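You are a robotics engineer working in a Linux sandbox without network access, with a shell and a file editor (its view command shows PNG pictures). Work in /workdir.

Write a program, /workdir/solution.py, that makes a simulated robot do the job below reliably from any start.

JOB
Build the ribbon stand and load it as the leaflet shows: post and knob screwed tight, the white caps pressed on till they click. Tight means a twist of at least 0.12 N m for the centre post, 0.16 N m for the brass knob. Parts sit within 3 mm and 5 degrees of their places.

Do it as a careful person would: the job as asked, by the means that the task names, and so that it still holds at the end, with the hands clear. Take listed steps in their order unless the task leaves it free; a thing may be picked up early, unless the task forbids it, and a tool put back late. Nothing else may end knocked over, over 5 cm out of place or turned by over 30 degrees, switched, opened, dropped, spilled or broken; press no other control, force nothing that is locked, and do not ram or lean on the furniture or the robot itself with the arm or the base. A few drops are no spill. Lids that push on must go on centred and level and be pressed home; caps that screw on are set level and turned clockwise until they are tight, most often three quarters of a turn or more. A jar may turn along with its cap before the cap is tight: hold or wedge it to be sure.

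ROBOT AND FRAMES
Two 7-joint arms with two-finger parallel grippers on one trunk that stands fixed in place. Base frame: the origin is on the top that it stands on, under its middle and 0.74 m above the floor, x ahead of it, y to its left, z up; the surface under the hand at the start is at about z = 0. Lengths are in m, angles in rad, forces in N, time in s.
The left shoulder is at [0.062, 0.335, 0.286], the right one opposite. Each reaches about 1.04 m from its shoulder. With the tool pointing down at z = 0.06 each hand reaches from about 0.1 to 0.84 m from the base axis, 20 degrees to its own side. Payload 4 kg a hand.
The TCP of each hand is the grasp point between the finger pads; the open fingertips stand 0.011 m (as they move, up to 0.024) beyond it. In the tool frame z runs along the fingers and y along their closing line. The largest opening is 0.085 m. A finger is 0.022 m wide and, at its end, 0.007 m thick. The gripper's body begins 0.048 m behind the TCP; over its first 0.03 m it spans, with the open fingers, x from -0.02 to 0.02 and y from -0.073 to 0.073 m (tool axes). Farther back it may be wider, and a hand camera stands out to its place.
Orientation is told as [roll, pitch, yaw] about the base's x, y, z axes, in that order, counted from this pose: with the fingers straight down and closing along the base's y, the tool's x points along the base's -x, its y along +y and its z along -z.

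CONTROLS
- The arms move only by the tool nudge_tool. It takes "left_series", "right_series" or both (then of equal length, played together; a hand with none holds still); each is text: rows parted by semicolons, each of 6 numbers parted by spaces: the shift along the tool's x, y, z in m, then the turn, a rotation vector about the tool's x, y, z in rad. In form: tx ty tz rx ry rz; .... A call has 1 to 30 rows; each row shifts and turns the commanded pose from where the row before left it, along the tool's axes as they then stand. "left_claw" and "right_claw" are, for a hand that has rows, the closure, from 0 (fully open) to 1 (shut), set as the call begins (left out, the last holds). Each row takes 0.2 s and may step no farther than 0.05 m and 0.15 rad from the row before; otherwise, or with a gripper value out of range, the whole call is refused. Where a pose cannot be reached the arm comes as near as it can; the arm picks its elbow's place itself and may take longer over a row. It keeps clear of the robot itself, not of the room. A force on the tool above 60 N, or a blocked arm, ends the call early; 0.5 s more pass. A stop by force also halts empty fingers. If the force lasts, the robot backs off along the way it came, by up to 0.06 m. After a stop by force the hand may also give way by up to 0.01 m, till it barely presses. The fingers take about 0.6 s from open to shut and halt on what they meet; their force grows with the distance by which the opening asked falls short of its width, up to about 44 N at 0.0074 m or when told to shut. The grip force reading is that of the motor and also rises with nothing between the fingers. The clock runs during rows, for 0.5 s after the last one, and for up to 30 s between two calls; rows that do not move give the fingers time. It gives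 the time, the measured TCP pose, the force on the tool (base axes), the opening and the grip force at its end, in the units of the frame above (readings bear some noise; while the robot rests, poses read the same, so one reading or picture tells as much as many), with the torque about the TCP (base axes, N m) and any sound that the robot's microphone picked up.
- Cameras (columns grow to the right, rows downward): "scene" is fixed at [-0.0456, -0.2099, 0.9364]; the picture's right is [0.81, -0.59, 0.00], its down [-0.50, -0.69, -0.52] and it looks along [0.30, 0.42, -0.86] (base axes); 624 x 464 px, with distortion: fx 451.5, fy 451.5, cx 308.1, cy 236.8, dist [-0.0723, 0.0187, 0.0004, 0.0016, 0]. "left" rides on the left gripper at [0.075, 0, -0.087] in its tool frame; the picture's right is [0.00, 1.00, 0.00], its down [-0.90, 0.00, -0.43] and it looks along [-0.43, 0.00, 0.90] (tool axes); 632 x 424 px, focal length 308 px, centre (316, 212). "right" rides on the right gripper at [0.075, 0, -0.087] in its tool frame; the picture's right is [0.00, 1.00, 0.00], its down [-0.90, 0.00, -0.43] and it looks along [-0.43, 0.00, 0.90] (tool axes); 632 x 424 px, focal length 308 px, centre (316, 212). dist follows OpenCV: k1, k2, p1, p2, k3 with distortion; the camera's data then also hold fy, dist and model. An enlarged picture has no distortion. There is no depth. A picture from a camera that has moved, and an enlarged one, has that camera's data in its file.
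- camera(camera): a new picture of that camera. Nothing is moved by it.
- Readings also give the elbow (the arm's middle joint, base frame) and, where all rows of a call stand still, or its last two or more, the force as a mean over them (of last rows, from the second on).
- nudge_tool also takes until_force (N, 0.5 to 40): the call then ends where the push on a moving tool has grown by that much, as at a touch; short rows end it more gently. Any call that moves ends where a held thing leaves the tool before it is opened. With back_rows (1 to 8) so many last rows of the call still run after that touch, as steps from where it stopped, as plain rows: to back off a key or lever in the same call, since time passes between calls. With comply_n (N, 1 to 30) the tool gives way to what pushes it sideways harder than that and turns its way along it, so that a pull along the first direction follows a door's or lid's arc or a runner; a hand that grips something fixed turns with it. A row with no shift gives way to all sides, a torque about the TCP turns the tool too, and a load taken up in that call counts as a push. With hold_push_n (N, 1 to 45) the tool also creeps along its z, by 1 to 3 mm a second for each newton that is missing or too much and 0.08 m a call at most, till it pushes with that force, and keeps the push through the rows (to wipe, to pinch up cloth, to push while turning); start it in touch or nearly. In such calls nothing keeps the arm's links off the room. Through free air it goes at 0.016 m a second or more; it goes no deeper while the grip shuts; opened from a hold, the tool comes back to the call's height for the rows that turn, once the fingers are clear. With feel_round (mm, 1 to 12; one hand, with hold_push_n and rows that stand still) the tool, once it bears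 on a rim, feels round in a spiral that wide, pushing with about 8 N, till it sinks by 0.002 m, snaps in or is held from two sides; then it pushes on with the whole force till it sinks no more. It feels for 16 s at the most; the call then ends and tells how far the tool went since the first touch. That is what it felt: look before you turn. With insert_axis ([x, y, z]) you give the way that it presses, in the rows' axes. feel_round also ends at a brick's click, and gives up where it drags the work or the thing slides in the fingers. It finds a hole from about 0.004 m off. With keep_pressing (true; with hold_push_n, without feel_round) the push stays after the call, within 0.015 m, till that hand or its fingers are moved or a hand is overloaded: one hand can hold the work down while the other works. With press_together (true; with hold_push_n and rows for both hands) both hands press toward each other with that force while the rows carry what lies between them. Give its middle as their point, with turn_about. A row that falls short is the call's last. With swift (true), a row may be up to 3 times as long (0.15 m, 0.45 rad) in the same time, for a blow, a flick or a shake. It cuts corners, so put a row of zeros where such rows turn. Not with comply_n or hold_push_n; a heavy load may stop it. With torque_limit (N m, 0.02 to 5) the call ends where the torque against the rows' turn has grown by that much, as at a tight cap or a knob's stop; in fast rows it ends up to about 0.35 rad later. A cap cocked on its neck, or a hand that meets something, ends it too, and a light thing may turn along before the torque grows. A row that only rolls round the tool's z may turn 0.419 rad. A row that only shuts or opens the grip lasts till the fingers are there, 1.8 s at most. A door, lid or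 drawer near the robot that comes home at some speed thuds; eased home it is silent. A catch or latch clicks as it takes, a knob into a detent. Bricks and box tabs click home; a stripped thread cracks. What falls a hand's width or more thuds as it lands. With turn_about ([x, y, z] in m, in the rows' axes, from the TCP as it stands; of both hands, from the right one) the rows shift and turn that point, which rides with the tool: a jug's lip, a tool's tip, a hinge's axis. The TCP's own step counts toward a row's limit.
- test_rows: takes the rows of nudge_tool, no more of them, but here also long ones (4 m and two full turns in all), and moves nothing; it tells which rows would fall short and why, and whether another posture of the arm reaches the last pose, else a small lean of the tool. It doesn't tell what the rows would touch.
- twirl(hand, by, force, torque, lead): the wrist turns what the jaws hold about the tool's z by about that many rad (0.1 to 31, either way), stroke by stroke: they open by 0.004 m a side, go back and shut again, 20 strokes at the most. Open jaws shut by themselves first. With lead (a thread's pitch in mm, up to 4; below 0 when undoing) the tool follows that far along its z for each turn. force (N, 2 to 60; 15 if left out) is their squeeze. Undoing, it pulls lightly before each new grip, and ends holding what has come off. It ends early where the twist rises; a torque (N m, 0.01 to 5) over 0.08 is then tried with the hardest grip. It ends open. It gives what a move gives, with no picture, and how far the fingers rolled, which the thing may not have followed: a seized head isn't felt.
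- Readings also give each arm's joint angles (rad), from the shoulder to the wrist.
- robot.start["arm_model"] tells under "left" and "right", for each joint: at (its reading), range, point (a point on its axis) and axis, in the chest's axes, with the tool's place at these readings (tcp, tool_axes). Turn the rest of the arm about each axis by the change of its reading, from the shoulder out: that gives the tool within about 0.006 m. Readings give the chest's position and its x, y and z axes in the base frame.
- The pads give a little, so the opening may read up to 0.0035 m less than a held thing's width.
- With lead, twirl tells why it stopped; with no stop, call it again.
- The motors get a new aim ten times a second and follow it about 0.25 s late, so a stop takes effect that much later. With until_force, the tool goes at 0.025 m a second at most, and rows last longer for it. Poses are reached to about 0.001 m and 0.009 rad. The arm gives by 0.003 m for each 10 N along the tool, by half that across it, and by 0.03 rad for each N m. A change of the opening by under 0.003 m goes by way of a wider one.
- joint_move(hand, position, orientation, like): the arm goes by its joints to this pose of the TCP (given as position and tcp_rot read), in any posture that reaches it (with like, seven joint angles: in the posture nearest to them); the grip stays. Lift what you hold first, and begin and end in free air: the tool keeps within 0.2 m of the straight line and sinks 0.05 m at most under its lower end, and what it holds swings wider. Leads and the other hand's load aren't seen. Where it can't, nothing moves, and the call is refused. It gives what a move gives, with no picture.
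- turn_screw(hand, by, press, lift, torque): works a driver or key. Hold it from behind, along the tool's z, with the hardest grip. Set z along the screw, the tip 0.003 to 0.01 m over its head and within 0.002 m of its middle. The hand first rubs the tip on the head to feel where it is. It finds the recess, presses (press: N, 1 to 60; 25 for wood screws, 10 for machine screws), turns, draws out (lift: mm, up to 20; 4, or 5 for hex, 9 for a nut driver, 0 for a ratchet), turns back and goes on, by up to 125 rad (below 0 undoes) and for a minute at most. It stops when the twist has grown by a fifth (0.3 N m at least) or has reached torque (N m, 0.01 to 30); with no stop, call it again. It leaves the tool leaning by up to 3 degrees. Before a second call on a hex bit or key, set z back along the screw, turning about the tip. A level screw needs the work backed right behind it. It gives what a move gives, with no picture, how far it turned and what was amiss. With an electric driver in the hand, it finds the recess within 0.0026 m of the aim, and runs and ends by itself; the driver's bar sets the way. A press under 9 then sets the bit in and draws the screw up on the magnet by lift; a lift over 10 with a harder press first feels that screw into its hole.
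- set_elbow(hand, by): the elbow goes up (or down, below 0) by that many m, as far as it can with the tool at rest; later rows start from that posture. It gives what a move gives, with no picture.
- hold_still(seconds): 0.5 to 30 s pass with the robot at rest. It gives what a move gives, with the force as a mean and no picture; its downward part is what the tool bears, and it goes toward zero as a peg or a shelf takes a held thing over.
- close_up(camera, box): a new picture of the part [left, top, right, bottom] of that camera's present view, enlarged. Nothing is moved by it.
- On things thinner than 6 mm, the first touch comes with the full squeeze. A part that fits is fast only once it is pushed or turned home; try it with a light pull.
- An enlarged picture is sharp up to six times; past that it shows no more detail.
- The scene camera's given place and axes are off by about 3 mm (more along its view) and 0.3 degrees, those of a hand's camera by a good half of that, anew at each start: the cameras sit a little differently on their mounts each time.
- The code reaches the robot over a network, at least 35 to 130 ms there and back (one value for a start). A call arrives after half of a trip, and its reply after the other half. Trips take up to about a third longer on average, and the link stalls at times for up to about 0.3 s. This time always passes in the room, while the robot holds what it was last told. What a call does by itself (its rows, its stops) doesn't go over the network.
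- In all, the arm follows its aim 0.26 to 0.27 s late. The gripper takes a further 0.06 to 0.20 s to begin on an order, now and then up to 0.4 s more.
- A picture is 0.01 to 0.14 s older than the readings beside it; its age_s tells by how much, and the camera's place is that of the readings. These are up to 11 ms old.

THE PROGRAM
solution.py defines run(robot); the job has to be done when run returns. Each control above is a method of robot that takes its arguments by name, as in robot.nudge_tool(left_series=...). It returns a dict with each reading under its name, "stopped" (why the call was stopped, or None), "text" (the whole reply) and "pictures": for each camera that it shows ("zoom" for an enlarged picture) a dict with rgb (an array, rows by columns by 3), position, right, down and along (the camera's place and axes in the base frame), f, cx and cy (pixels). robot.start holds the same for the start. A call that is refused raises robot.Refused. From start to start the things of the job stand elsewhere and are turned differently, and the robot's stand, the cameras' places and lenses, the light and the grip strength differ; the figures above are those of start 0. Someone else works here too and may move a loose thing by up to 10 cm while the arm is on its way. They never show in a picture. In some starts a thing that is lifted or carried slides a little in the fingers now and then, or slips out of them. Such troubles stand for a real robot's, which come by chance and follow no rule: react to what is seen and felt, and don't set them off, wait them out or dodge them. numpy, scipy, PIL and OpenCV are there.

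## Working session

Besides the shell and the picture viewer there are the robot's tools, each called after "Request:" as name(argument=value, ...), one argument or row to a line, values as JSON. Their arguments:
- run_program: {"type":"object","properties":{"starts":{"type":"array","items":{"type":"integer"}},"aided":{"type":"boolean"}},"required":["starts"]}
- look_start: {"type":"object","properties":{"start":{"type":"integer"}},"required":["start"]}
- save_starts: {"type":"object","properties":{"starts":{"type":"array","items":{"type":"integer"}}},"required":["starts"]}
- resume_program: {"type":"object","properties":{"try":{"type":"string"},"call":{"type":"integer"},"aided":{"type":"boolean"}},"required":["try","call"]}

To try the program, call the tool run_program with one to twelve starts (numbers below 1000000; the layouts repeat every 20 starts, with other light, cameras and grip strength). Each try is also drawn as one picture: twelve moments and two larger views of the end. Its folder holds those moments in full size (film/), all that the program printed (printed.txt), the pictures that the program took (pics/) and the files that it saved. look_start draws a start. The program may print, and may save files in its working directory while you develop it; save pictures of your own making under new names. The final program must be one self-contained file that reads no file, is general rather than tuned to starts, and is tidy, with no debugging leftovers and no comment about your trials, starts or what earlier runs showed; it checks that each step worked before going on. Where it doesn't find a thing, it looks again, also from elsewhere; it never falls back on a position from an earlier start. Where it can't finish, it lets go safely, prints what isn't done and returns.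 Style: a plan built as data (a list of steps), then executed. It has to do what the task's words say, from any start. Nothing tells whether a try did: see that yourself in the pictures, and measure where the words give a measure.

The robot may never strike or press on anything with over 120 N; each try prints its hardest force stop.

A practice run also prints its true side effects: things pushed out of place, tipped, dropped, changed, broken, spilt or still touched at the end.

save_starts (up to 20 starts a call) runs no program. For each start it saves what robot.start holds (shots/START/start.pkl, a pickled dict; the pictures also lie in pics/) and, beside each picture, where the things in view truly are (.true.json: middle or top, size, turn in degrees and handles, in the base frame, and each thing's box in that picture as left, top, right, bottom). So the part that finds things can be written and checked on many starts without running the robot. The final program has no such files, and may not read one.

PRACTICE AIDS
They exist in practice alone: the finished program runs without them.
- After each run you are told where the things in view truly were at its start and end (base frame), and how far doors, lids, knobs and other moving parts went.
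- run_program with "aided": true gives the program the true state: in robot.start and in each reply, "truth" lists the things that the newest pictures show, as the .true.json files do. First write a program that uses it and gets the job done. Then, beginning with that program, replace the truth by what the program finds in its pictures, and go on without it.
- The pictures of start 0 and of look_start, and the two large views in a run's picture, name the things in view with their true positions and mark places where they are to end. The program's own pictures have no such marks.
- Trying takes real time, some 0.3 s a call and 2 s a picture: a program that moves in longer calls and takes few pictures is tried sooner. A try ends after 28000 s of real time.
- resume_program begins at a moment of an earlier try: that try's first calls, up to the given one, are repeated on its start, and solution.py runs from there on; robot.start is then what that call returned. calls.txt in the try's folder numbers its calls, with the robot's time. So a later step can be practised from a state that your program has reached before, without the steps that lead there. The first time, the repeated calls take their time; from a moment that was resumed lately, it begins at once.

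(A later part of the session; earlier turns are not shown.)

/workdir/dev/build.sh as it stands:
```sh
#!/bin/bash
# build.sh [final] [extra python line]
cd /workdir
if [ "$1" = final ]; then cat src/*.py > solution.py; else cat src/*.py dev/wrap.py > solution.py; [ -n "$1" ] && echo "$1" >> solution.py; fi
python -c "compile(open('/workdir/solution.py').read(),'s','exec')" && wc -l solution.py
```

```bash
cd /workdir && df -h . | tail -1 && cat src/00_head.py src/10_geometry.py src/20_shapes.py src/25_hand.py src/27_plan.py
```

```text
/dev/vda        252G  6.6G   75G   9% /
"""Builds the ribbon stand and loads it as its leaflet shows.

PLAN lists the steps. For each, the hand cameras find the part, a hand fetches it (standing it
upright first if need be) and mounts it by touch, and a last look confirms that it sits right.
Lengths are in metres, angles in radians, forces in newtons.
"""
from contextlib import suppress
from dataclasses import dataclass
from functools import cached_property, lru_cache
from itertools import islice, product
from typing import NamedTuple

import cv2
import numpy as np
from scipy.optimize import least_squares
from scipy.sparse.csgraph import dijkstra
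from scipy.spatial.transform import Rotation


# ---------------------------------------------------------------- geometry

UP = np.array([0., 0., 1.])
DOWN = np.diag([-1., 1., -1.])      # the tool's axes at orientation [0, 0, 0]


def unit(v):
    return v / (np.linalg.norm(v, axis=-1, keepdims=True) + 1e-12)


def wrapped(angle):
    return (angle + np.pi) % (2 * np.pi) - np.pi


def toward(heading):
    """Level unit vectors for headings counted from the base's x axis."""
    return np.stack([np.cos(heading), np.sin(heading), np.zeros_like(heading)], -1)


def heading_of(v):
    return np.arctan2(v[1], v[0])


def turn(rotvec):
    return Rotation.from_rotvec(rotvec).as_matrix()


def attitude(heading, lean=0.):
    """Tool axes with the camera's side toward heading; a lean above 0 swings the fingers that way."""
    return turn(UP * (heading + np.pi)) @ DOWN @ turn([0, lean, 0])


def at_height(point, z):
    return np.array([point[0], point[1], z])


def apart(a, b):
    """Distance as seen from above."""
    return np.linalg.norm(np.asarray(a)[..., :2] - np.asarray(b)[..., :2], axis=-1)


class Pose(NamedTuple):
    p: np.ndarray
    R: np.ndarray

    def world(self, points):
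        return self.p + np.asarray(points) @ self.R.T

    def local(self, points):
        return (np.asarray(points) - self.p) @ self.R

    def shifted(self, by):
        return Pose(self.p + by, self.R)

    def part_way(self, other, share):
        spin = Rotation.from_matrix(other.R @ self.R.T).as_rotvec()
        return Pose(self.p + share * (other.p - self.p), turn(share * spin) @ self.R)

    def overturned(self):
        return Pose(self.p, self.R * [1, -1, -1])

    def carrying(self, other):
        """Where a thing is whose pose in this frame is other."""
        return Pose(self.world(other.p), self.R @ other.R)

    def inverse(self):
        return Pose(-self.p @ self.R, self.R.T)

    @property
    def heading(self):
        return heading_of(self.R[:, 1]) + np.pi / 2


ORIGIN = Pose(np.zeros(3), np.eye(3))


# ---------------------------------------------------------------- what the things look like

def circle(radius, centre, start=0., end=2 * np.pi):
    count = int(np.clip((end - start) * radius / 0.0025, 20, 48))
    return np.asarray(centre) + radius * toward(np.linspace(start, end, count + 1))


def rectangle(half_x, half_y):
    return np.array([(half_x * x, half_y * y, 0) for x, y in ((1, 1), (-1, 1), (-1, -1), (1, -1), (1, 1))])


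def pieces(lines, longest):
    """Cuts polylines into short pieces; returns their middles and their spans."""
    middles, spans = [], []
    for line in map(np.asarray, lines):
        for a, b in zip(line, line[1:]):
            count = int(np.linalg.norm(b - a) / longest) + 1
            middles += [a + (b - a) * (i + 0.5) / count for i in range(count)]
            spans += [(b - a) / count] * count
    return np.array(middles), np.array(spans)


class Drawing:
    """A thing known by edges that are always in view."""

    def __init__(self, lines, longest=0.01):
        self.points, self.spans = pieces(lines, longest)

    def edges(self, eye):
        return self.points, self.spans


class Slab:
    """A flat part; its outline runs anticlockwise and its holes run clockwise."""

    def __init__(self, loops, height):
        self.height = height
        self.points, self.spans = pieces(loops, 0.004)
        self.radius = apart(self.points, UP).max()
        self.radii, self.levels = np.full(2, self.radius), np.array([-height, height]) / 2

    def edges(self, eye):
        near = UP * np.copysign(self.height / 2, eye[2])
        wall = (np.cross(self.spans, UP) * (eye - self.points)).sum(1) > 0
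        return np.r_[self.points + near, self.points[wall] - near], np.r_[self.spans, self.spans[wall]]


class Lathed:
    """A round part, given in mm by (diameter, height) corners from foot to top and by further circles.

    The corners whose numbers are listed in blunt show no circle.
    """

    def __init__(self, corners, circles=(), blunt=()):
        self.height = corners[-1][1] / 1000
        rims = np.array([*corners, *circles]) / [2000, 1000] - [0, self.height / 2]
        self.radii, self.levels = rims[:len(corners)].T
        self.radius = self.radii.max()
        self.points, self.spans = pieces([circle(r, UP * z) for i, (r, z) in enumerate(rims) if i not in blunt], 1.)
        self.flank = pieces([np.c_[self.radii, 0 * self.radii, self.levels]], 0.003)

    def edges(self, eye):
        """The circles and contour lines that are seen from eye, given in the part's own frame."""
        (r, _, z), (dr, _, dz) = self.flank[0].T, self.flank[1].T
        grazing = (r * dz + dr * (eye[2] - z)) / (dz * np.hypot(*eye[:2]) + 1e-12)
        r, z, dr, dz, grazing = (v[np.abs(grazing) < 1, None] for v in (r, z, dr, dz, grazing))
        points, spans = self.points, self.spans
        for side in (1, -1):
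            out = toward(heading_of(eye) + side * np.arccos(grazing[:, 0]))
            points, spans = np.r_[points, out * r + UP * z], np.r_[spans, out * dr + UP * dz]
        rays = points[:, None] + unit(eye - points)[:, None] * np.geomspace(0.0005, 0.04, 14)[:, None]
        body = np.interp(rays[..., 2], self.levels, self.radii, 0, 0)
        seen = (apart(rays, UP) > body - 0.0001).all(1)
        return points[seen], spans[seen]


RING_HEADINGS = {'red': 0., 'blue': 2 * np.pi / 3, 'green': 4 * np.pi / 3}
SEATS = {'middle': np.zeros(3), **{ring: 0.056 * toward(a) for ring, a in RING_HEADINGS.items()}}
MAT_TOP, BASE_TOP, RACK_TOP = 0.007, 0.033, 0.033
BASE_RADIUS, MAT_HALF = 0.0895, (0.135, 0.38)
LEAFLET_HALF, LEAFLET_SLOPE = 0.21, np.array([0.5, 0., 0.866])


def plate_loops():
    arm = np.r_[[[0.008, -0.014, 0]], circle(0.014, SEATS['red'], -np.pi / 2, np.pi / 2), [[0.008, 0.014, 0]]]
    return ([arm @ turn(UP * a).T for a in RING_HEADINGS.values()]
            + [circle(0.0046, seat)[::-1] for seat in SEATS.values()])


def leaflet_lines():
    across = [[(-LEAFLET_HALF, up), (LEAFLET_HALF, up)] for up in (0.005, 0.1, 0.189)]
    upward = [[(side, 0.005), (side, 0.19)] for side in (-LEAFLET_HALF, 0.1, LEAFLET_HALF)]
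    return [[LEAFLET_SLOPE * up + [0, side, 0] for side, up in line] for line in across + upward]


BASE = Drawing([circle(BASE_RADIUS, 0.0007 * UP)]
               + [circle(r, SEATS[ring] + 0.0007 * UP) for ring in RING_HEADINGS for r in (0.0277, 0.0328)], 0.012)
MAT = Drawing([rectangle(*MAT_HALF)], 0.02)
RACK = Drawing([rectangle(0.025, 0.075), rectangle(0.025, 0.0275)[1:] + [0, -0.1025, -0.02]])
LEAFLET = Drawing(leaflet_lines(), 0.015)
PLATE = Slab(plate_loops(), 0.008)
POST = Lathed([(21.8, 0), (21.8, 83.8), (7.7, 83.8), (7.7, 104), (6, 105)], [(21.8, 15.8)])
PEG = Lathed([(11.9, 0), (11.9, 103.5), (6.9, 103.5), (6.9, 121.8), (2.4, 126)], blunt=[3])
SPOOL = Lathed([(54, 0), (54, 1.2), (49.5, 1.2), (49.5, 24.8), (54, 24.8), (54, 26)],
               [(d, z) for d in (15, 21.2, 48.8) for z in (0, 26)])
TAPE = Lathed([(48, 0), (48, 26)], [(d, z) for d in (19, 23) for z in (0, 26)])
BOBBIN = Lathed([(24, 0), (24, 2.4), (43.6, 2.4), (43.6, 23.6), (24, 23.6), (24, 26)], [(15, 0), (15, 26)])
KNOB = Lathed([(18, 0), (18, 8), (29.6, 8), (29.6, 20.9), (22.4, 24)], [(8.6, 0), (29.6, 16)])
CAP = Lathed([(16.6, 0), (19.8, 3.6), (19.8, 15.2), (11, 19)], [(7.7, 0), (19.8, 11.7)], blunt=[1])

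# Hue in degrees and saturation, once the table's grey has been made neutral.
COLOURS = {'red': (1, 0.66), 'orange': (21, 0.72), 'brown': (22, 0.43), 'wood': (30, 0.48),
           'cream': (40, 0.16), 'brass': (42, 0.78), 'yellow': (46, 0.74), 'green': (125, 0.38),
           'mat': (162, 0.13), 'teal': (186, 0.63), 'blue': (223, 0.6), 'purple': (266, 0.51),
           'pink': (337, 0.39), 'white': (30, 0.02)}


# ---------------------------------------------------------------- the hand's own shape

OPEN = 0.085
CAMERA = Pose(np.array([0.075, 0., -0.087]), np.array([[0, 1, 0], [-0.903, 0, -0.43], [-0.43, 0, 0.903]]).T)


def fingertip(width):
    """How far the fingers, which swing on an arc, reach beyond the TCP at this opening."""
    return np.sqrt(0.0572 ** 2 - (width / 2 - 0.0065) ** 2) - 0.0331


def lofted(sections):
    """Blocks of eight corners between cross-sections given as (z, x from, x to, y from, y to)."""
    rings = [[(x, y, z) for x in (x0, x1) for y in (y0, y1)] for z, x0, x1, y0, y1 in sections]
    return [np.array(a + b) for a, b in zip(rings, rings[1:])]


def finger_blocks(width):
    tip, pad = fingertip(width), width / 2
    finger = lofted([(tip, -0.011, 0.011, pad, pad + 0.008),
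                     (tip - 0.006, -0.011, 0.011, pad, pad + 0.014),
                     (tip - 0.036, -0.012, 0.012, pad, pad + 0.018),
                     (tip - 0.048, -0.019, 0.019, pad + 0.002, pad + 0.031),
                     (-0.066, -0.02, 0.02, 0.008 + pad / 3, 0.064 + pad / 5),
                     (-0.093, -0.02, 0.02, 0.008, 0.07)])
    return finger + [block * [1, -1, 1] for block in finger]


@lru_cache(64)
def hand_balls(width):
    """The hand as balls (x, y, z, radius) in the tool's frame."""
    blocks = (finger_blocks(width)
              + lofted([(-0.048, -0.02, 0.02, -0.03, 0.03), (-0.08, -0.022, 0.022, -0.035, 0.035)])
              + lofted([(-0.084, 0.075, 0.09, -0.015, 0.015), (-0.105, 0.05, 0.1, -0.015, 0.015)])
              + lofted([(-0.085, -0.054, -0.03, -0.018, 0.018), (-0.122, -0.054, -0.03, -0.018, 0.018)])
              + lofted([(-0.143, 0.03, 0.08, -0.047, 0.047), (-0.165, 0.03, 0.08, -0.047, 0.047)]))
    sides = [block[[i, i | bit]] for block in blocks for i in range(8) for bit in (1, 2, 4) if not i & bit]
    palm = np.linspace([-0.02, 0, -0.048], [0.02, 0, -0.048], 5)
    points = np.unique(np.concatenate([pieces(sides, 0.012)[0], *blocks, palm]).round(4), axis=0)
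    wrist = [(0, 0, z, 0.046) for z in np.arange(-0.125, -0.34, -0.025)]
    return np.r_[np.c_[points, np.zeros(len(points))], wrist]


# ---------------------------------------------------------------- the plan

class Kind(NamedTuple):
    shape: object
    width: float            # where it is gripped
    grip: float             # height of the grip above its foot
    slant: float            # how far off its axis the hand may hold it for mounting
    clarity: float          # the share of its edges that a picture usually shows
    reversible: bool = False


KINDS = {'post': Kind(POST, 0.022, 0.055, 0.06, 0.55),
         'peg': Kind(PEG, 0.012, 0.080, 0.85, 0.4),
         'spool': Kind(SPOOL, 0.054, 0.019, 0.7, 0.6, True),
         'tape': Kind(TAPE, 0.048, 0.019, 0.7, 0.6, True),
         'bobbin': Kind(BOBBIN, 0.043, 0.019, 0.7, 0.55, True),
         'plate': Kind(PLATE, 0.028, 0.008, 0.1, 0.55, True),
         'knob': Kind(KNOB, 0.030, 0.014, 0.06, 0.55),
         'cap': Kind(CAP, 0.020, 0.010, 0.55, 0.52)}


class Step(NamedTuple):
    how: str                # the method of Job that mounts the part
    colour: str
    kind: str
    seat: str               # the middle of the base, or one of its coloured rings
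    entry: float            # height above the base at which the part's foot meets what it goes on or into
    foot: float             # height above the base at which its foot ends
    torque: float = 0.      # the twist, in N m, that must be reached
    snug: float = 0.        # by how much it may then be turned further, to the end of its thread


PLAN = [
    Step('screw_on', 'brown', 'post', 'middle', 0.012, 0.000, torque=0.15, snug=0.44),
    Step('slide_home', 'wood', 'peg', 'green', 0.000, -0.020),
    Step('slide_home', 'wood', 'peg', 'blue', 0.000, -0.020),
    Step('slide_home', 'wood', 'peg', 'red', 0.000, -0.020),
    Step('slide_home', 'green', 'bobbin', 'green', 0.106, 0.000),
    Step('slide_home', 'blue', 'tape', 'blue', 0.106, 0.000),
    Step('slide_home', 'red', 'spool', 'red', 0.106, 0.000),
    Step('slide_home', 'orange', 'bobbin', 'green', 0.106, 0.026),
    Step('slide_home', 'yellow', 'tape', 'blue', 0.106, 0.026),
    Step('slide_home', 'pink', 'spool', 'red', 0.106, 0.026),
    Step('slide_home', 'cream', 'bobbin', 'green', 0.106, 0.052),
    Step('slide_home', 'teal', 'tape', 'blue', 0.106, 0.052),
    Step('slide_home', 'purple', 'spool', 'red', 0.106, 0.052),
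    Step('slide_home', 'brown', 'plate', 'middle', 0.106, 0.084),
    Step('screw_on', 'brass', 'knob', 'middle', 0.105, 0.092, torque=0.21, snug=0.16),
    Step('click_on', 'white', 'cap', 'green', 0.106, 0.095),
    Step('click_on', 'white', 'cap', 'blue', 0.106, 0.095),
    Step('click_on', 'white', 'cap', 'red', 0.106, 0.095),
]
THREAD_PITCH = 1.25         # mm a turn


class Mishap(Exception):
    """A step did not go as meant; it can be tried again."""


class NoWay(Mishap):
    """The hand cannot get to a place; it has touched nothing."""
```

```bash
cd /workdir && cat src/55_grasp.py src/65_handler.py
```

```text
# ---------------------------------------------------------------- choosing grasps

SPINS = np.arange(24) * np.pi / 12
LEANS = (0., 0.2, -0.2, 0.35, -0.35, 0.52, -0.52, 0.65, -0.65, 0.785, -0.785)
FINGER_ROOM = 0.011         # by how much the fingers open wider than a part


class Grasp(NamedTuple):
    cost: float
    arm: Arm
    pose: Pose              # of the hand
    held: Pose              # of the part, in the tool's frame
    put_down: float = None  # the tilt at which the part must be put down for a better grasp


def slant_of(held):
    """The hand's lean once the part that it holds is upright."""
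    return np.arctan2(held.R[0, 2], -held.R[2, 2])


def opening_for(part):
    return round(part.kind.width + FINGER_ROOM, 3)


def hand_on(part, lying, R, height, aside, floor, put_down):
    """The pose of a hand with axes R on the part, the part's pose in it, and the length that the pads hold.

    It grips at that height above the part's foot, that far aside along the tool's x, and stays above the floor.
    """
    shape, axis = part.shape, lying.R[:, 2]
    grip = lying.world([0.027 * (shape is PLATE), 0, height - shape.height / 2])
    squaring = turn(np.cross(R[:, 1], axis) * (axis @ R[:, 1]))
    squared = Pose(grip + squaring @ (lying.p - grip), squaring @ lying.R)
    floors = [(UP, floor + 0.002)]
    if put_down is not None:
        up = R @ attitude(0., slant_of(Pose(grip, R.T @ squared.R)) + put_down)[2]
        floors.append((up, squared.p @ up - half_height(shape, up @ squared.R) + 0.001))
    tip = grip + R @ [aside, 0, 0.007]
    for up, level in floors:
        tip = tip + up * max(0, level + 0.011 * abs(R[:, 0] @ up) - tip @ up)
    stout = shape.levels[shape.radii > 0.85 * shape.radius] - squared.local(grip)[2]
    x, _, z = Pose(tip, R).local(grip + np.arange(stout.min(), stout.max(), 0.0005)[:, None] * squared.R[:, 2]).T
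    pose = Pose(tip - fingertip(part.kind.width) * R[:, 2], R)
    return pose, pose.inverse().carrying(squared), 0.0005 * ((np.abs(x) < 0.011) & (z < 0)).sum()


def edged_in(pose, balls, blocks):
    """(cost, pose) of an open hand, off centre where need be: the fingers centre a part as they close."""
    for cost, aside in ((0., 0.), (0.5, 0.003), (0.5, -0.003)):
        moved = pose.shifted(aside * pose.R[:, 1])
        cost += crowding(moved, balls, blocks)
        if cost < np.inf:
            break
    return cost, moved


def grasps(arm, part, blocks, put_down=None):
    """The ways to take the part so that it can be mounted, or else be put down at that tilt."""
    axis, found = part.pose.R[:, 2], []
    floors = sorted({0., MAT_TOP, floor_under(part.pose.p, blocks)})
    if part.is_long and abs(axis[2]) < 0.5:
        places = [(height, 0.) for height in (part.kind.grip, 0.075, 0.05, 0.095, 0.03, 0.01)]
    else:
        places = [(part.kind.grip, aside) for aside in (0., 0.005, -0.005) + (0.009, -0.009) * int(abs(axis[2]) < 0.5)]
    if part.shape is PLATE:
        arms = [Pose(part.pose.p, part.pose.R @ turn(UP * a)) for a in RING_HEADINGS.values()]
        ways = [(lying, heading_of(lying.R[:, 0]) + flip) for lying in arms for flip in (0, np.pi)]
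    else:
        ends_up = [part.pose, part.pose.overturned()][:1 + part.kind.reversible]
        ways = [(lying, heading_of(axis) + spin) for lying in ends_up for spin in SPINS]
    for lying, heading in ways:
        axis = lying.R[:, 2]
        tilt = np.arctan2(-axis @ toward(heading), axis[2])
        askew = abs(axis @ toward(heading + np.pi / 2))
        for lean in (tilt, *LEANS[int(abs(tilt) < 0.05):]):
            lean = lean * (abs(lean) > 0.05)
            after = abs(wrapped(lean - tilt + (put_down or 0)))
            if askew > 0.5 or abs(lean) > 0.8 or after > (part.kind.slant if put_down is None else 0.85):
                continue
            for (height, aside), floor in product(places, floors):
                pose, held, hold = hand_on(part, lying, attitude(heading, lean), height, aside, floor, put_down)
                cost = arm.strain(pose) + arm.strain(pose.shifted(0.05 * UP)) if hold > 0.0035 else np.inf
                if cost < np.inf:
                    tightness, pose = edged_in(pose, hand_balls(opening_for(part)), blocks)
                    cost += tightness
                if cost < np.inf:
                    failed = [bad.R[:, 1] for bad in part.spoilt if apart(bad.p, pose.p) < 0.02]
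                    cost += (0.5 * (abs(lean) + after) + 5 * max(0, askew - 0.04) + 60 * max(0, 0.012 - hold)
                             + 0.04 * abs(wrapped(heading - arm.pose.heading)) + 60 * abs(aside)
                             + sum(2 * (pose.R[:, 1] @ closing) ** 6 for closing in failed))
                    found.append(Grasp(cost, arm, pose, held, put_down))
                    break
    return sorted(found, key=lambda grasp: grasp.cost)


def best_placing(arm, part, held, targets, rise, blocks, heading):
    """(cost, hand's pose) for the easiest of the part's target poses, each given with a cost of its own."""
    best = np.inf, None
    for cost, target in targets:
        pose = target.carrying(held.inverse())
        cost += 0.04 * abs(wrapped(pose.heading - heading))
        if cost < best[0]:
            cost += arm.strain(pose) + arm.strain(pose.shifted(rise * UP))
        if cost < best[0]:
            cost += crowding(pose, hand_balls(opening_for(part)), blocks)
        if cost < best[0]:
            best = cost, pose
    return best


# ---------------------------------------------------------------- handling parts

ATTEMPTS = 9
AWKWARD = 4.8               # the cost of a grasp above which a detour is considered
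PUSH = 0.04                 # how far a hand goes to push a part free
GRIP_SLACK = np.array([0.001, 0.0005, 0.0004, 0.015, 0.02, 0.02])      # along and about the tool's axes
SLIDE_SLACK = np.array([0.001, 0.0003, 0.002, 0.01, 0.05, 0.02])


class Handler(Looker):
    """Picks parts up, stands them upright and lets go of them."""

    def seat(self, step, part):
        """The part's pose when mounted."""
        return self.scene.base.carrying(Pose(SEATS[step.seat] + UP * (step.foot + part.shape.height / 2), np.eye(3)))

    def mounting(self, arm, step, part, held, heading):
        """(cost, pose) of the hand that has the part on its seat, or as near as the peg lets it."""
        seat = self.seat(step, part)
        if part.shape is PLATE:
            spins = heading_of(seat.R[:, 0]) + SPINS[::8]
        else:
            spins = heading_of(attitude(heading, slant_of(held)) @ held.R[:, 0]) + SPINS
        targets = [(0., pose) for pose in turned(seat.p, spins)]
        if part.is_roll:
            lift = step.entry - step.foot - part.shape.height / 2 - held.p[2] - 0.042
            targets += [(1.5, pose) for pose in turned(seat.p + UP * lift, spins) if lift > 0]
        return best_placing(arm, part, held, targets, step.entry - step.foot + 0.015, self.blocks(arm, part), heading)

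    def putting_down(self, arm, part, held, tilt, heading):
        """(cost, pose) of the hand that rests the part, at that tilt, on a free spot of the mat."""
        blocks, R = self.blocks(arm, part), attitude(0., slant_of(held) + tilt) @ held.R
        spots = self.scene.mat.world(grid(0.04, 0.08, 0.32)) * [1, 1, 0] + UP * MAT_TOP
        room = distances(spots, blocks[blocks[:, 2] > 0.015]).min(1)
        costs = 0.1 / room.clip(0.001, 0.15) + np.abs(apart(spots, arm.shoulder) - 0.42)

        def handy(lying):
            """Whether a hand could take it from about there, leaning toward its foot if it is on its side."""
            hands = (Pose(lying.p + 0.03 * UP, attitude(heading_of(lying.R[:, 2]) + flip, lean))
                     for flip, lean in ((0., -0.785), (np.pi, 0.785)))
            return abs(R[2, 2]) > 0.9 or any(
                all(arm.strain(hand.shifted(aside)) < np.inf for aside in 0.05 * toward(SPINS[::6]))
                and crowding(hand, hand_balls(opening_for(part)), blocks) < np.inf for hand in hands)

        places = [(costs[i], Pose(spots[i] + UP * half_height(part.shape, R[:, 2]), turn(UP * spin) @ R))
                  for i in costs.argsort()[:12] for spin in SPINS[::2]
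                  if room[i] > part.shape.radius + np.hypot(*R[:2, 2]) * part.shape.height / 2 + 0.005]
        targets = [(cost + 500 * gap, lying.shifted((0.001 + gap) * UP))
                   for cost, lying in places if handy(lying) for gap in (0., 0.003, 0.01)]
        return best_placing(arm, part, held, targets, 0.04, blocks, heading)

    def choose_grasp(self, step, part):
        """The easiest grasp that mounts the part or, if there is no good one, that puts it down for a better one."""
        upside_down, best = part.pose.R[2, 2] < -0.5, Grasp(np.inf, None, None, None)
        for detours, tilts in enumerate(([None], [0.], [np.pi / 2, -np.pi / 2], [np.pi] * int(upside_down))):
            for arm, tilt in product(sorted(self.arms, key=lambda arm: arm is not self.arm), tilts):
                delay, slants = 1.5 * detours + 0.5 * (arm is not self.arm), set()
                for grasp in grasps(arm, part, self.blocks(arm, part), tilt) if delay < best.cost else []:
                    slant = round(slant_of(grasp.held), 1), part.shape is PLATE and grasp.held.p[0] > 0
                    if grasp.cost + delay < best.cost and slant not in slants:
                        slants.add(slant)
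                        cost, _ = (self.mounting(arm, step, part, grasp.held, grasp.pose.heading) if tilt is None else
                                   self.putting_down(arm, part, grasp.held, tilt, grasp.pose.heading))
                        best = min(best, grasp._replace(cost=grasp.cost + delay + cost), key=lambda g: g.cost)
            if best.cost < AWKWARD + 1.5 * detours:
                break
        return best if best.cost < np.inf else None

    def push_free(self, part):
        """Pushes a part that the fingers cannot get round out into the open, with a shut hand."""
        axis, options = part.pose.R[:, 2], []
        low = part.pose.p[2] - half_height(part.shape, axis) + 0.004
        for arm, way in product(self.arms, toward(heading_of(axis) + SPINS[::2])):
            blocks = self.blocks(arm, part)
            before, *after = (gaps(part.pose.shifted(way * PUSH * share), part.balls(ORIGIN),
                                   blocks[blocks[:, 2] > low]).min() for share in (0, 0.5, 1))
            if min(after) < min(before - 0.001, 0.003):
                continue
            behind = at_height(part.pose.p - way * (half_height(part.shape, way @ part.pose.R) + 0.019), low)
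            for spin, lean in product(SPINS[::6], LEANS):
                R = attitude(heading_of(way) + spin, lean)
                poses = [Pose(behind + 0.011 * abs(lean) * UP - fingertip(0.) * R[:, 2] + shift, R)
                         for shift in (0.03 * UP, 0 * UP, way * PUSH)]
                cost = sum(arm.strain(pose) + crowding(pose, hand_balls(0.), blocks) for pose in poses)
                options.append((cost + abs(lean) - 100 * min(after[-1], 0.03), arm, poses))
        cost, arm, poses = min(options, key=lambda option: option[0], default=(np.inf, None, None))
        if cost == np.inf:
            raise Mishap(f'the hands cannot get at the {part.name}')
        self.use(arm)
        self.travel(poses[0], 0.)
        if not arm.lower(0.03, 4., 0.003):
            arm.feel(poses[2].p - poses[1].p, 6., 0.002)
            part.pose = part.pose.shifted(0.75 * at_height(arm.pose.p - poses[1].p, 0))
            arm.shift(0.1 * (poses[1].p - arm.pose.p))
        self.withdraw(part)

    def pick_up(self, part, grasp):
        self.use(grasp.arm)
        arm, spoilt = self.arm, part.spoilt
        part.spoilt += (grasp.pose,)
        over = part.block().top + 0.018 - grasp.pose.world([0, 0, fingertip(part.kind.width)])[2]
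        self.travel(grasp.pose.shifted(UP * over), opening_for(part))
        picture = arm.zoom(part.ends(part.pose), part.shape.radius + 0.01)
        still = refined(part.shape, part.pose, [picture], LEVEL_SLACK, 0.0015)
        if still.share < 0.42 * part.kind.clarity or apart(still.pose.p, part.pose.p) > 0.0025:
            part.spoilt = spoilt if part.setbacks < 2 else part.spoilt
            raise Mishap(f'the {part.name} is no longer where it was seen')
        if arm.lower(arm.pose.p[2] - grasp.pose.p[2] - 0.003, 5., 0.004):
            raise Mishap(f'a finger met something beside the {part.name}')
        arm.settle(grasp.pose)
        arm.set_fingers(0.)
        if not -0.005 < arm.width - part.kind.width < 0.003:
            raise Mishap(f'the fingers did not close squarely on the {part.name}')
        arm.part = part
        arm.held = arm.taken = grasp.held.shifted((grasp.pose.p - arm.pose.p) @ arm.pose.R * [1, 0, 1])
        self.lift_clear()
        part.spoilt = ()

    def foot(self):
        """Where the lowest point of the held part is, under the middle of its foot."""
        part, pose = self.arm.part, self.arm.pose.carrying(self.arm.held)
        return at_height(part.ends(pose)[0], pose.p[2] - half_height(part.shape, pose.R[:, 2]))

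    def lift_clear(self):
        """Lifts the held part straight off, or out of, whatever is under it."""
        blocks, foot = self.blocks(self.arm, self.arm.part), self.foot()
        beneath = (distances(at_height(foot, 0), blocks)[0] < 0.001) & (blocks[:, 2] < 0.16)
        self.arm.shift(UP * max(0., blocks[beneath, 2].max() + 0.015 - foot[2]))

    def check_grip(self):
        """Measures how the part sits in the fingers, where it may have sunk or swung; tells whether that is clear."""
        arm, part, shape = self.arm, self.arm.part, self.arm.part.shape
        size = max(shape.height / 2, min(shape.radius, 0.03))
        expected, pads, axes = arm.pose.carrying(arm.taken), arm.pose.world([0, 0, 0.01]), arm.pose.R
        picture = arm.zoom(part.ends(expected), shape.radius + 0.008 + 0.3 * size)
        for ring in RING_HEADINGS if shape is PEG else ():      # a hole in the base looks like a peg's end
            picture.hide(self.scene.base.world(circle(0.008, SEATS[ring])))
        swung = [Pose(pads + R @ (expected.p - pads) - 0.4 * size * UP, R @ expected.R)
                 for R in turn(np.outer(np.arange(-0.6, 0.61, 0.0012 / size), axes[:, 1]))]
        still = best_fit(shape, [expected], [picture], grid(0.0004, 0.0012, 0.0008, 0.0008) @ axes.T, 0.0005,
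                         GRIP_SLACK, axes)
        sunk, astray = (best_fit(shape, swung, [picture], shifts, 0.0007, SLIDE_SLACK, axes, keep=10) for shifts in
                        (grid(0.0008, z=0.5 * size), grid(0.0015, 0.3 * size, 0, 0.5 * size) @ axes.T))

        def merit(entry):
            fit, doubt = entry
            return fit.share - doubt - 0.1 * np.linalg.norm(part.ends(fit.pose)[0] - part.ends(expected)[0]) / size

        still = still._replace(pose=expected.part_way(still.pose, 0.25 if part.is_long else 0.5))
        fit, _ = max((still, 0.), (sunk, 0.06), (astray, 0.1), key=merit)
        arm.held = arm.pose.inverse().carrying(fit.pose)
        if fit is not still:
            arm.taken = arm.held
        return fit.share > (0.15 if shape is CAP else 0.5 * part.kind.clarity)

    def let_go(self):
        arm, part = self.arm, self.arm.part
        part.pose = arm.pose.carrying(arm.held)
        arm.part = arm.held = None
        arm.set_fingers(opening_for(part))

    def withdraw(self, part):
        """Raises the open fingers until they are above the part."""
        arm = self.arm
        arm.shift(UP * (part.block().top + 0.02 - arm.pose.world([0, 0, fingertip(arm.width)])[2]))

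    def put_down(self, wish=0.):
        """Rests the held part on the mat, at the wished tilt if that is possible."""
        arm, part = self.arm, self.arm.part
        self.check_grip()
        poses = (self.putting_down(arm, part, arm.held, tilt, arm.pose.heading)[1]
                 for tilt in (wish, 0., np.pi / 2, -np.pi / 2, np.pi))
        pose = next((pose for pose in poses if pose is not None), None)
        if pose is None:
            raise Mishap('there is no free spot on the mat')
        self.travel(pose.shifted(0.02 * UP))
        arm.lower(0.035, 2.5, 0.0012)
        self.let_go()
        self.withdraw(part)

    def fetch(self, step, part):
        """Ends with the located part in a hand, held so that it can be mounted."""
        for _ in range(ATTEMPTS):
            grasp = self.choose_grasp(step, part)
            if grasp is None and part.shape is CAP:     # as long as it is wide, it can be moved by its ends instead
                part.pose = Pose(part.pose.p, turn(UP * np.pi / 2) @ part.pose.R)
                grasp = self.choose_grasp(step, part)
            if grasp is None:
                self.push_free(part)
            else:
                self.pick_up(part, grasp)
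                if grasp.put_down is None:
                    return
                self.put_down(grasp.put_down)
            self.locate(part)
        raise Mishap(f'the {part.name} could not be stood upright')

    def free_hand(self):
        """After a mishap: puts down what the hand holds, or else opens and raises it."""
        arm = self.arm
        with suppress(Mishap):
            arm.call('hold_still', seconds=1.)      # shows whether the part is still there
        if arm.part is not None:
            self.lift_clear()
            self.put_down()
        else:
            if arm.reading('grip_force') > 3:
                arm.set_fingers(min(OPEN, arm.width + FINGER_ROOM))
            arm.shift(UP * np.clip(HIGHEST - arm.pose.p[2], 0, 0.07))
```

```bash
cd /workdir && cat src/60_finder.py src/70_job.py
```

```text
# ---------------------------------------------------------------- getting about and looking

BASE_SEEN = 0.06            # the support that is needed for the base, which its load partly hides
LYING_CLARITY = 0.65        # the share of a lying post's or peg's edges that a picture usually shows


class Looker:
    """Moves the hands about the table, one at a time, and finds things with their cameras."""

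    def __init__(self, robot):
        self.arms = self.left, self.right = Arm(robot, 'left'), Arm(robot, 'right')
        self.scene = Scene([arm.shoulder for arm in self.arms])
        self.middle = (self.left.pose.p[1] + self.right.pose.p[1]) / 2      # the y of the workplace
        self.arm = None         # the arm at work; the other one is at rest

    def blocks(self, arm, without=None):
        """All that is in this arm's way, including the other arm's resting hand and forearm."""
        other = self.right if arm is self.left else self.left
        hand = other.rest(self.middle).p
        span = (hand - other.shoulder) / 2
        forearm = Block(*(hand - span)[:2], 2., 0.05, heading_of(span), np.hypot(*span[:2]))
        return np.r_[self.scene.blocks(without), [Block(*hand[:2], 2., 0.11), forearm]]

    def use(self, arm):
        """Hands the work over to this arm, or to none; the arm that had it goes to rest."""
        if self.arm not in (arm, None):
            self.travel(self.arm.rest(self.middle))
        self.arm = arm

    def travel(self, goal, width=None):
        """Moves clear of everything; the fingers narrow to width before the move, or widen to it afterwards."""
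        arm = self.arm
        sag = 0. if arm.part is None else 0.2 * arm.part.shape.height       # how far a held part may slide down
        routes = (arm.route(goal, self.blocks(arm, arm.part), room) for room in (CLEARANCE + sag, CLEARANCE / 2))
        route = next((route for route in routes if route is not None), None)
        if route is None:
            raise NoWay('there is no free way for the hand')
        if width is not None and width < arm.width - 0.002:
            arm.set_fingers(width)
            return self.travel(goal)
        arm.swing_along(route, goal)
        if width is not None and width > arm.width + 0.002:
            arm.set_fingers(width)

    def viewpoints(self, arm, point, depth, earlier=(), heading=None):
        """Yields (cost, pose) for an open hand that sees the point from that depth, and from a new side."""
        heading = arm.pose.heading if heading is None else heading
        blocks, hiding, options = self.blocks(arm), self.sight_blocks(arm, point), []
        for spin, lean, x, y, back in product(wrapped(SPINS[::2]), (0, 0.4, -0.4), (0.01, 0.06), (0.07, -0.07),
                                              (0, 0.05, 0.1, 0.15)):
            R = attitude(heading + spin, lean)
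            pose = Pose(point - R @ [x, y, depth + back], R)
            way = unit(pose.world(CAMERA.p) - point)
            alike = sum(max(0, way @ unit(picture.camera.p - point) - 0.8) for picture in earlier)
            options.append((0.2 * abs(spin) + 0.5 * abs(lean) + 4 * back + 6 * alike + 3 * max(0, 0.8 - way[2])
                            + 0.3 * np.linalg.norm(pose.p - arm.reading('position')), pose))
        for cost, pose in sorted(options, key=lambda option: option[0]):
            if (pose.p[2] <= HIGHEST and arm.strain(pose) < np.inf
                    and gaps(pose, hand_balls(OPEN), blocks).min() > 0.025
                    and in_sight(pose.world(CAMERA.p), point + 0.005 * UP, hiding)):
                yield cost, pose

    def sight_blocks(self, arm, point):
        """What could hide a thing at this point, grown so that all of a small thing stays in view."""
        blocks = self.blocks(arm)
        away = distances(at_height(point, 0), blocks)[0]
        blocks[:, 3] += np.clip(away - 0.015, 0, 0.012)
        return blocks[away > 0.002]

    def choose_eye(self, point, depth):
        """Changes to the other arm where that sees the point much better."""
        def cost(arm):
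            return next(self.viewpoints(arm, point, depth), [np.inf])[0] + 0.4 * (arm is not self.arm)

        if cost(self.arm) > 0.7:
            self.use(min(sorted(self.arms, key=lambda arm: arm is not self.arm), key=cost))

    def go_and_see(self, point, depth, earlier=(), heading=None):
        for _, pose in islice(self.viewpoints(self.arm, point, depth, earlier, heading), 6):
            with suppress(NoWay):
                self.travel(pose, OPEN)
                return
        raise NoWay('the place cannot be seen')

    # -- the workplace

    def sweep(self, middle, x):
        """Pictures of the whole table from above; both arms end at rest."""
        pictures = []
        for arm in (self.right, self.left):
            for count in range(4):
                y = middle + 0.14 * (arm.sign * count - (arm is self.right))
                pose = Pose(np.array([x, y, HIGHEST]), attitude(np.pi / 2))
                if arm.strain(pose) < np.inf:
                    arm.swing_to(pose)
                    pictures.append(arm.look())
            arm.swing_to(arm.rest(self.middle))
        return pictures

    def survey(self):
        pictures = []
        for x, offset in ((0.32, 0.), (0.38, -0.04), (0.26, 0.05)):
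            pictures += self.sweep(self.middle + offset, x)
            for arm in self.arms:
                arm.lens.balance([picture for picture in pictures if picture.lens is arm.lens])
            try:
                self.scene.find_fixtures(pictures, [TopView(picture) for picture in pictures])
                break
            except Mishap as mishap:
                print(f'Looking again, as {mishap}.')
        else:
            raise Mishap('the workplace was not recognised')
        self.middle = self.scene.base.p[1]
        for arm in (self.right, self.left):
            self.use(arm)
            self.calibrate()
        views, truer = [TopView(picture) for picture in pictures], Scene([arm.shoulder for arm in self.arms])
        with suppress(Mishap):      # with the cameras calibrated, the same pictures tell the places more exactly
            truer.find_fixtures(pictures, views)
            truer.base, self.scene = self.scene.base, truer
        self.scene.find_parts(pictures, views)
        self.scene.find_clutter(views)

    def take_stock(self):
        """Makes sure of the parts that were not seen, or are hard to tell, from high up."""
        for part in self.scene.parts:
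            if part.pose is None or part.shape is CAP:
                with suppress(Mishap):
                    self.locate(part)

    def calibrate(self):
        """Learns how the camera sits on the hand, and just where the base is, from all round the base."""
        arm, rough, pictures = self.arm, self.scene.base, []
        outward = heading_of(rough.p - arm.shoulder)
        for spin, depth in ((-2.2, 0.09), (-0.8, 0.2), (0.6, 0.09), (2., 0.17)):
            self.go_and_see(rough.p, depth, pictures, outward - arm.sign * spin)
            pictures.append(arm.look())

        def base_for(x):
            arm.lens.error = Pose(0.002 * x[:3], turn(0.004 * x[3:6]))
            return Pose(rough.p + [*0.005 * x[6:8], 0], turn(UP * 0.02 * x[8]) @ rough.R)

        def misfits(x):
            return np.concatenate([0.3 * x] + [o.misfit(base_for(x), *e) / 0.0003 for o, e in zip(outlines, edges)])

        x = np.zeros(9)
        poses = [best_fit(BASE, [rough], [p], grid(0.001, 0.007, 0.007, 0.004), 0.0007, FLAT_SLACK).pose
                 for p in pictures]
        for reach in (0.001, 0.001, 0.0007):
            outlines = [Outline(BASE, pose, picture) for pose, picture in zip(poses, pictures)]
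            edges = [outline.nearest_edges(reach) for outline in outlines]
            x = least_squares(misfits, x, loss='soft_l1').x
            poses = [base_for(x)] * len(pictures)
        self.scene.base = base_for(x)

    def check_base(self):
        """Follows the base, which stands loose, from a hand that is over it."""
        base = self.scene.base
        picture = self.arm.zoom(circle(BASE_RADIUS, base.p), 0.005)
        near = best_fit(BASE, [base], [picture], grid(0.001, 0.004, 0.004), 0.0007, LEVEL_SLACK)
        if near.support > BASE_SEEN:
            slight = apart(near.pose.world(BASE.points), base.world(BASE.points)).max() < 0.002
            self.scene.move_base(base.part_way(near.pose, 0.4 if slight else 1.))     # a slight change is partly noise
        else:
            guesses = turned(base.p, heading_of(base.R[:, 0]) + np.arange(-1, 1.01, 0.08))
            far = best_fit(BASE, guesses, [self.arm.look()], grid(0.004, 0.11, 0.11), 0.002, LEVEL_SLACK)
            if far.support > max(BASE_SEEN, near.support + 2 * BASE_SEEN):
                self.scene.move_base(far.pose)

    # -- single parts

    def inspect(self, part, guesses, spread):
        """The part's pose near these guesses, from close pictures, and how clearly it shows (about 1 if it is there).

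        It is seen from two sides, and from up to four where that leaves doubt.
        """
        point, pictures, shape = guesses[0].p, [], part.shape
        depth = 0.06 + max(shape.height / 2, shape.radius) + spread
        ends = np.concatenate([part.ends(guess) for guess in guesses])
        step, keep = (0.004, 12) if spread > 0.02 else (0.002, 40 if shape.radius < 0.02 else 6)

        def view():
            self.go_and_see(point, depth, pictures)
            pictures.append(self.arm.zoom(ends, shape.radius + spread + 0.005))

        self.choose_eye(point, depth)
        view()
        for views in (2, 3, 4):
            view()
            fit = best_fit(shape, guesses, pictures, grid(step, spread, spread), step / 2, FREE_SLACK, keep=keep)
            if views > 2 and shape is not PLATE:
                askew = best_fit(shape, [Pose(fit.pose.p, R) for R in ALL_TILTS], pictures,
                                 grid(0.002, 0.006, 0.006, 0.008), 0.001, FREE_SLACK, keep=keep)
                fit = max(fit, askew, key=lambda f: f.support)
            pose, _, share = refined(shape, fit.pose, pictures, FREE_SLACK, 0.001)
            clarity = share / (LYING_CLARITY if part.is_long and pose.R[2, 2] < 0.9 else part.kind.clarity)
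            if not 0.4 < clarity < 0.85 - 0.1 * (views - 2):
                break
        return pose.overturned() if part.kind.reversible and pose.R[2, 2] < 0 else pose, clarity

    def measure(self, part, guesses, spread=0.012, needed=0.5):
        """Looks closely for the part near these guesses; tells whether it is there."""
        pose, clarity = self.inspect(part, guesses, spread)
        twins = [twin.pose for twin in self.scene.parts if twin is not part and twin.shape is part.shape]
        taken = any(twin is not None and np.linalg.norm(twin.p - pose.p) < 0.012 for twin in twins)
        part.pose = pose if clarity >= needed and not taken else None
        return part.pose is not None

    def locate(self, part):
        """Finds the part: where it is thought to be, then round there, then all over the table."""
        if part.pose is not None:
            part.last_seen = part.pose.p
            standing = part.is_long and part.pose.R[2, 2] > 0.9
            if self.measure(part, [part.pose] + ([] if standing else self.scene.resting_poses(part, part.pose.p))):
                return
        if not self.search(part, 0.7 if part.setbacks % 3 < 2 else 0.55):
            raise Mishap(f'the {part.name} was not found')

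    def search(self, part, needed):
        scene, tried = self.scene, []
        last_seen = at_height(scene.base.p if part.last_seen is None else part.last_seen, 0.02)
        around = last_seen + 0.1 * toward(np.arange(3) * 2.1 + part.setbacks)
        areas = [np.array([x, self.middle + y, 0.02]) for x in (0.15, 0.45) for y in np.arange(-0.55, 0.4, 0.18)]
        for area in [last_seen, *around, *sorted(areas, key=lambda a: apart(a, last_seen))]:
            with suppress(NoWay):
                self.choose_eye(area, 0.2)
                self.go_and_see(area, 0.2)
                for place in scene.sightings([TopView(self.arm.look())], part.colour, min(part.shape.radius, 0.03))[:2]:
                    if all(apart(place, other) > 0.01 + 0.03 * part.is_long for other in tried):
                        tried.append(place)
                        if self.measure(part, scene.resting_poses(part, place), 0.018 + 0.042 * part.is_long, needed):
                            return True
        return False


# ---------------------------------------------------------------- doing the job

def likeliest(misses):
    """The offset from a seat at which a part is most likely to go in, after misses at these offsets."""
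    offsets = grid(0.0003, 0.004, 0.004)
    chance = np.exp(-apart(offsets, 0 * UP) / 0.001)
    for miss in misses:
        chance *= 1 - 0.85 * np.exp(-(apart(offsets, miss) / 0.0011) ** 4)
    return offsets[chance.argmax()]


class Job(Handler):
    def lined_up(self, step, height):
        """The hand's pose that has the held part's foot at this height over its seat, and the lowest such height."""
        arm = self.arm
        _, seated = self.mounting(arm, step, arm.part, arm.held, arm.pose.heading)
        if seated is None:
            raise Mishap(f'the {arm.part.name} sits too crooked in the fingers')
        lowest = arm.part.ends(seated.carrying(arm.held))[0, 2]
        return seated.shifted(UP * (height - lowest)), lowest

    def centre(self, step, height, offset=0.):
        arm = self.arm
        arm.settle(self.lined_up(step, height)[0].shifted(offset), arm.part.ends(arm.held)[0])

    def descend(self, step, short_by, offset):
        """Lowers the held part, by touch; tells whether its foot came within short_by of its end."""
        entry = BASE_TOP + step.entry
        _, lowest = self.lined_up(step, entry)
        all_the_way = lowest < BASE_TOP + step.foot + 0.001
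        self.centre(step, entry + 0.004, offset)
        for _ in range(6):
            height = self.foot()[2]
            if height > lowest + 0.03:
                self.arm.lower(min(0.045, height - lowest - 0.005), 3., 0.003)
            else:
                if not self.arm.lower(height - lowest + 0.006 * all_the_way, 3.) and all_the_way:
                    raise Mishap(f'the {self.arm.part.name} met nothing where its seat should be')
                if self.foot()[2] < lowest + short_by:
                    return True
            if self.foot()[2] > entry - 0.0045:
                break
            self.centre(step, self.foot()[2] + 0.001)
        return False

    def engage(self, step, short_by):
        """Brings the held part onto its seat, feeling round for it if need be."""
        arm, part, entry, misses = self.arm, self.arm.part, BASE_TOP + step.entry, []
        self.travel(self.lined_up(step, entry + 0.02)[0])
        for _ in range(4):
            self.check_base()
            if not self.check_grip():
                raise Mishap(f'it is not clear how the {part.name} sits in the fingers')
            above, _ = self.lined_up(step, entry + 0.02)
            if apart(above.p, arm.pose.p) > 0.006 or abs(wrapped(above.heading - arm.pose.heading)) > 0.1:
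                self.travel(above)
            for _ in range(1 if part.shape is PLATE else 3):
                if self.descend(step, short_by, likeliest(misses)):
                    return
                misses.append(self.foot() - self.seat(step, part).p)
                arm.shift(UP * max(0.004, entry + 0.004 - self.foot()[2]))
                if self.foot()[2] > entry + 0.008:      # it met something early, so it has sunk in the fingers
                    break
            self.lift_clear()
        raise Mishap(f'the {part.name} does not go onto its seat')

    def is_set_on(self, step, part):
        """Whether the part is on its seat, even if not yet home."""
        return (apart(part.pose.p, self.seat(step, part).p) < 0.005 and part.pose.R[2, 2] > 0.97
                and BASE_TOP + step.foot - 0.004 < part.ends(part.pose)[0, 2] < BASE_TOP + step.entry - 0.002)

    def reach_over(self, part, place, height, width):
        """Brings an empty hand straight down over a part that is set on, until its fingertips are at that height."""
        place = at_height(place, height + fingertip(width))
        poses = [Pose(place, attitude(self.arm.pose.heading + spin)) for spin in sorted(wrapped(SPINS), key=abs)]
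        blocks = self.blocks(self.arm, part)
        pose = min(poses, key=lambda pose: self.arm.strain(pose) + crowding(pose, hand_balls(width), blocks))
        self.travel(pose.shifted(UP * max(0.01, part.block().top + 0.015 - height)), width)
        if self.arm.lower(self.arm.pose.p[2] - place[2] - 0.002, 5., 0.003):
            raise Mishap(f'a finger met something beside the {part.name}')
        self.arm.settle(pose)

    # -- the ways of mounting that PLAN names

    def slide_home(self, step, part):
        self.fetch(step, part)
        self.engage(step, 0.005)
        if part.is_roll and apart(self.foot(), self.seat(step, part).p) > 0.0008:
            self.centre(step, self.foot()[2] + 0.001)
        self.let_go()
        self.withdraw(part)

    def click_on(self, step, part):
        if not self.is_set_on(step, part):
            self.left.clicked = self.right.clicked = False
            self.fetch(step, part)
            self.engage(step, 0.006)
            self.let_go()
            self.withdraw(part)
        for depth, force in ((0.018, 14.), (0.022, 20.)):
            if not (self.left.clicked or self.right.clicked):
                self.reach_over(part, part.pose.p, part.block().top + 0.005, 0.)
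                self.arm.lower(depth, force, 0.001)
                self.withdraw(part)
        if not (self.left.clicked or self.right.clicked):
            print(f'No click was heard from the {part.name}, so only its height tells whether it is home.')

    def screw_on(self, step, part):
        if not self.is_set_on(step, part):
            self.fetch(step, part)
            self.engage(step, step.entry - step.foot - 0.0028)
            self.let_go()
            self.withdraw(part)
            self.locate(part)
            if not self.is_set_on(step, part):
                raise Mishap(f'the {part.name} did not stay on its thread')
        self.reach_over(part, self.scene.base.p, part.ends(part.pose)[0, 2] + part.kind.grip - 0.007, opening_for(part))
        arm, stopped = self.arm, None
        for _ in range(4):
            stopped = stopped or arm.twirl(31., step.torque)
        if 'rose to the torque' not in str(stopped):
            raise Mishap(f'the {part.name} did not come tight ({stopped})')
        arm.snug(step.snug)
        self.withdraw(part)

    # -- steps

    def confirm(self, step, part):
        """Looks whether the part sits in its place."""
        seat = part.pose = self.seat(step, part)
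        if not self.measure(part, [seat], 0.005):
            part.pose = seat
            raise Mishap(f'the {part.name} is not seen in its place')
        off = part.pose.p - seat.p
        aside = 0.0018 if part.is_roll else 0.005       # all but the rolls are centred by their seats
        if np.hypot(*off[:2]) > aside or abs(off[2]) > 0.0022 or part.pose.R[2, 2] < np.cos(0.08):
            raise Mishap(f'the {part.name} does not sit right')
        part.mounted = True

    def carry_out(self, step):
        alike = [p for p in self.scene.parts if p.name == f'{step.colour} {step.kind}' and not p.mounted]
        for attempt in range(ATTEMPTS + len(alike)):
            part = min(alike, key=lambda p: (p.pose is None or not self.is_set_on(step, p), p.setbacks // 2))
            try:
                if attempt:
                    self.free_hand()
                    self.choose_eye(self.scene.base.p, 0.2)
                    self.go_and_see(self.scene.base.p, 0.2)
                    self.check_base()
                self.locate(part)
                getattr(self, step.how)(step, part)
                self.confirm(step, part)
                return
            except Mishap as mishap:
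                part.setbacks += 1
                print(f'Setback: {mishap}.')
        raise Mishap(f'the {part.name} could not be mounted')

    def give_up(self):
        """Lets go safely of whatever the hand holds."""
        with suppress(Mishap):
            self.free_hand()
        with suppress(Mishap):
            if self.arm.part is not None:
                part = self.arm.part
                self.arm.lower(self.foot()[2], 2.5, 0.003)
                self.let_go()
                self.withdraw(part)


def run(robot):
    job, steps = Job(robot), list(PLAN)
    try:
        job.survey()
        job.take_stock()
        while steps:
            job.carry_out(steps[0])
            steps.pop(0)
        print('The ribbon stand is built and loaded.')
    except (Mishap, robot.Refused) as mishap:
        print(f'Stopping, as {mishap}. Not mounted: ' + ', '.join(f'{step.colour} {step.kind}' for step in steps) + '.')
        if job.arm is not None:
            job.give_up()
    with suppress(Mishap):
        job.use(None)
```

```bash
cd /workdir && dev/build.sh && cp -r src src_v28
```

```text
1851 solution.py
```

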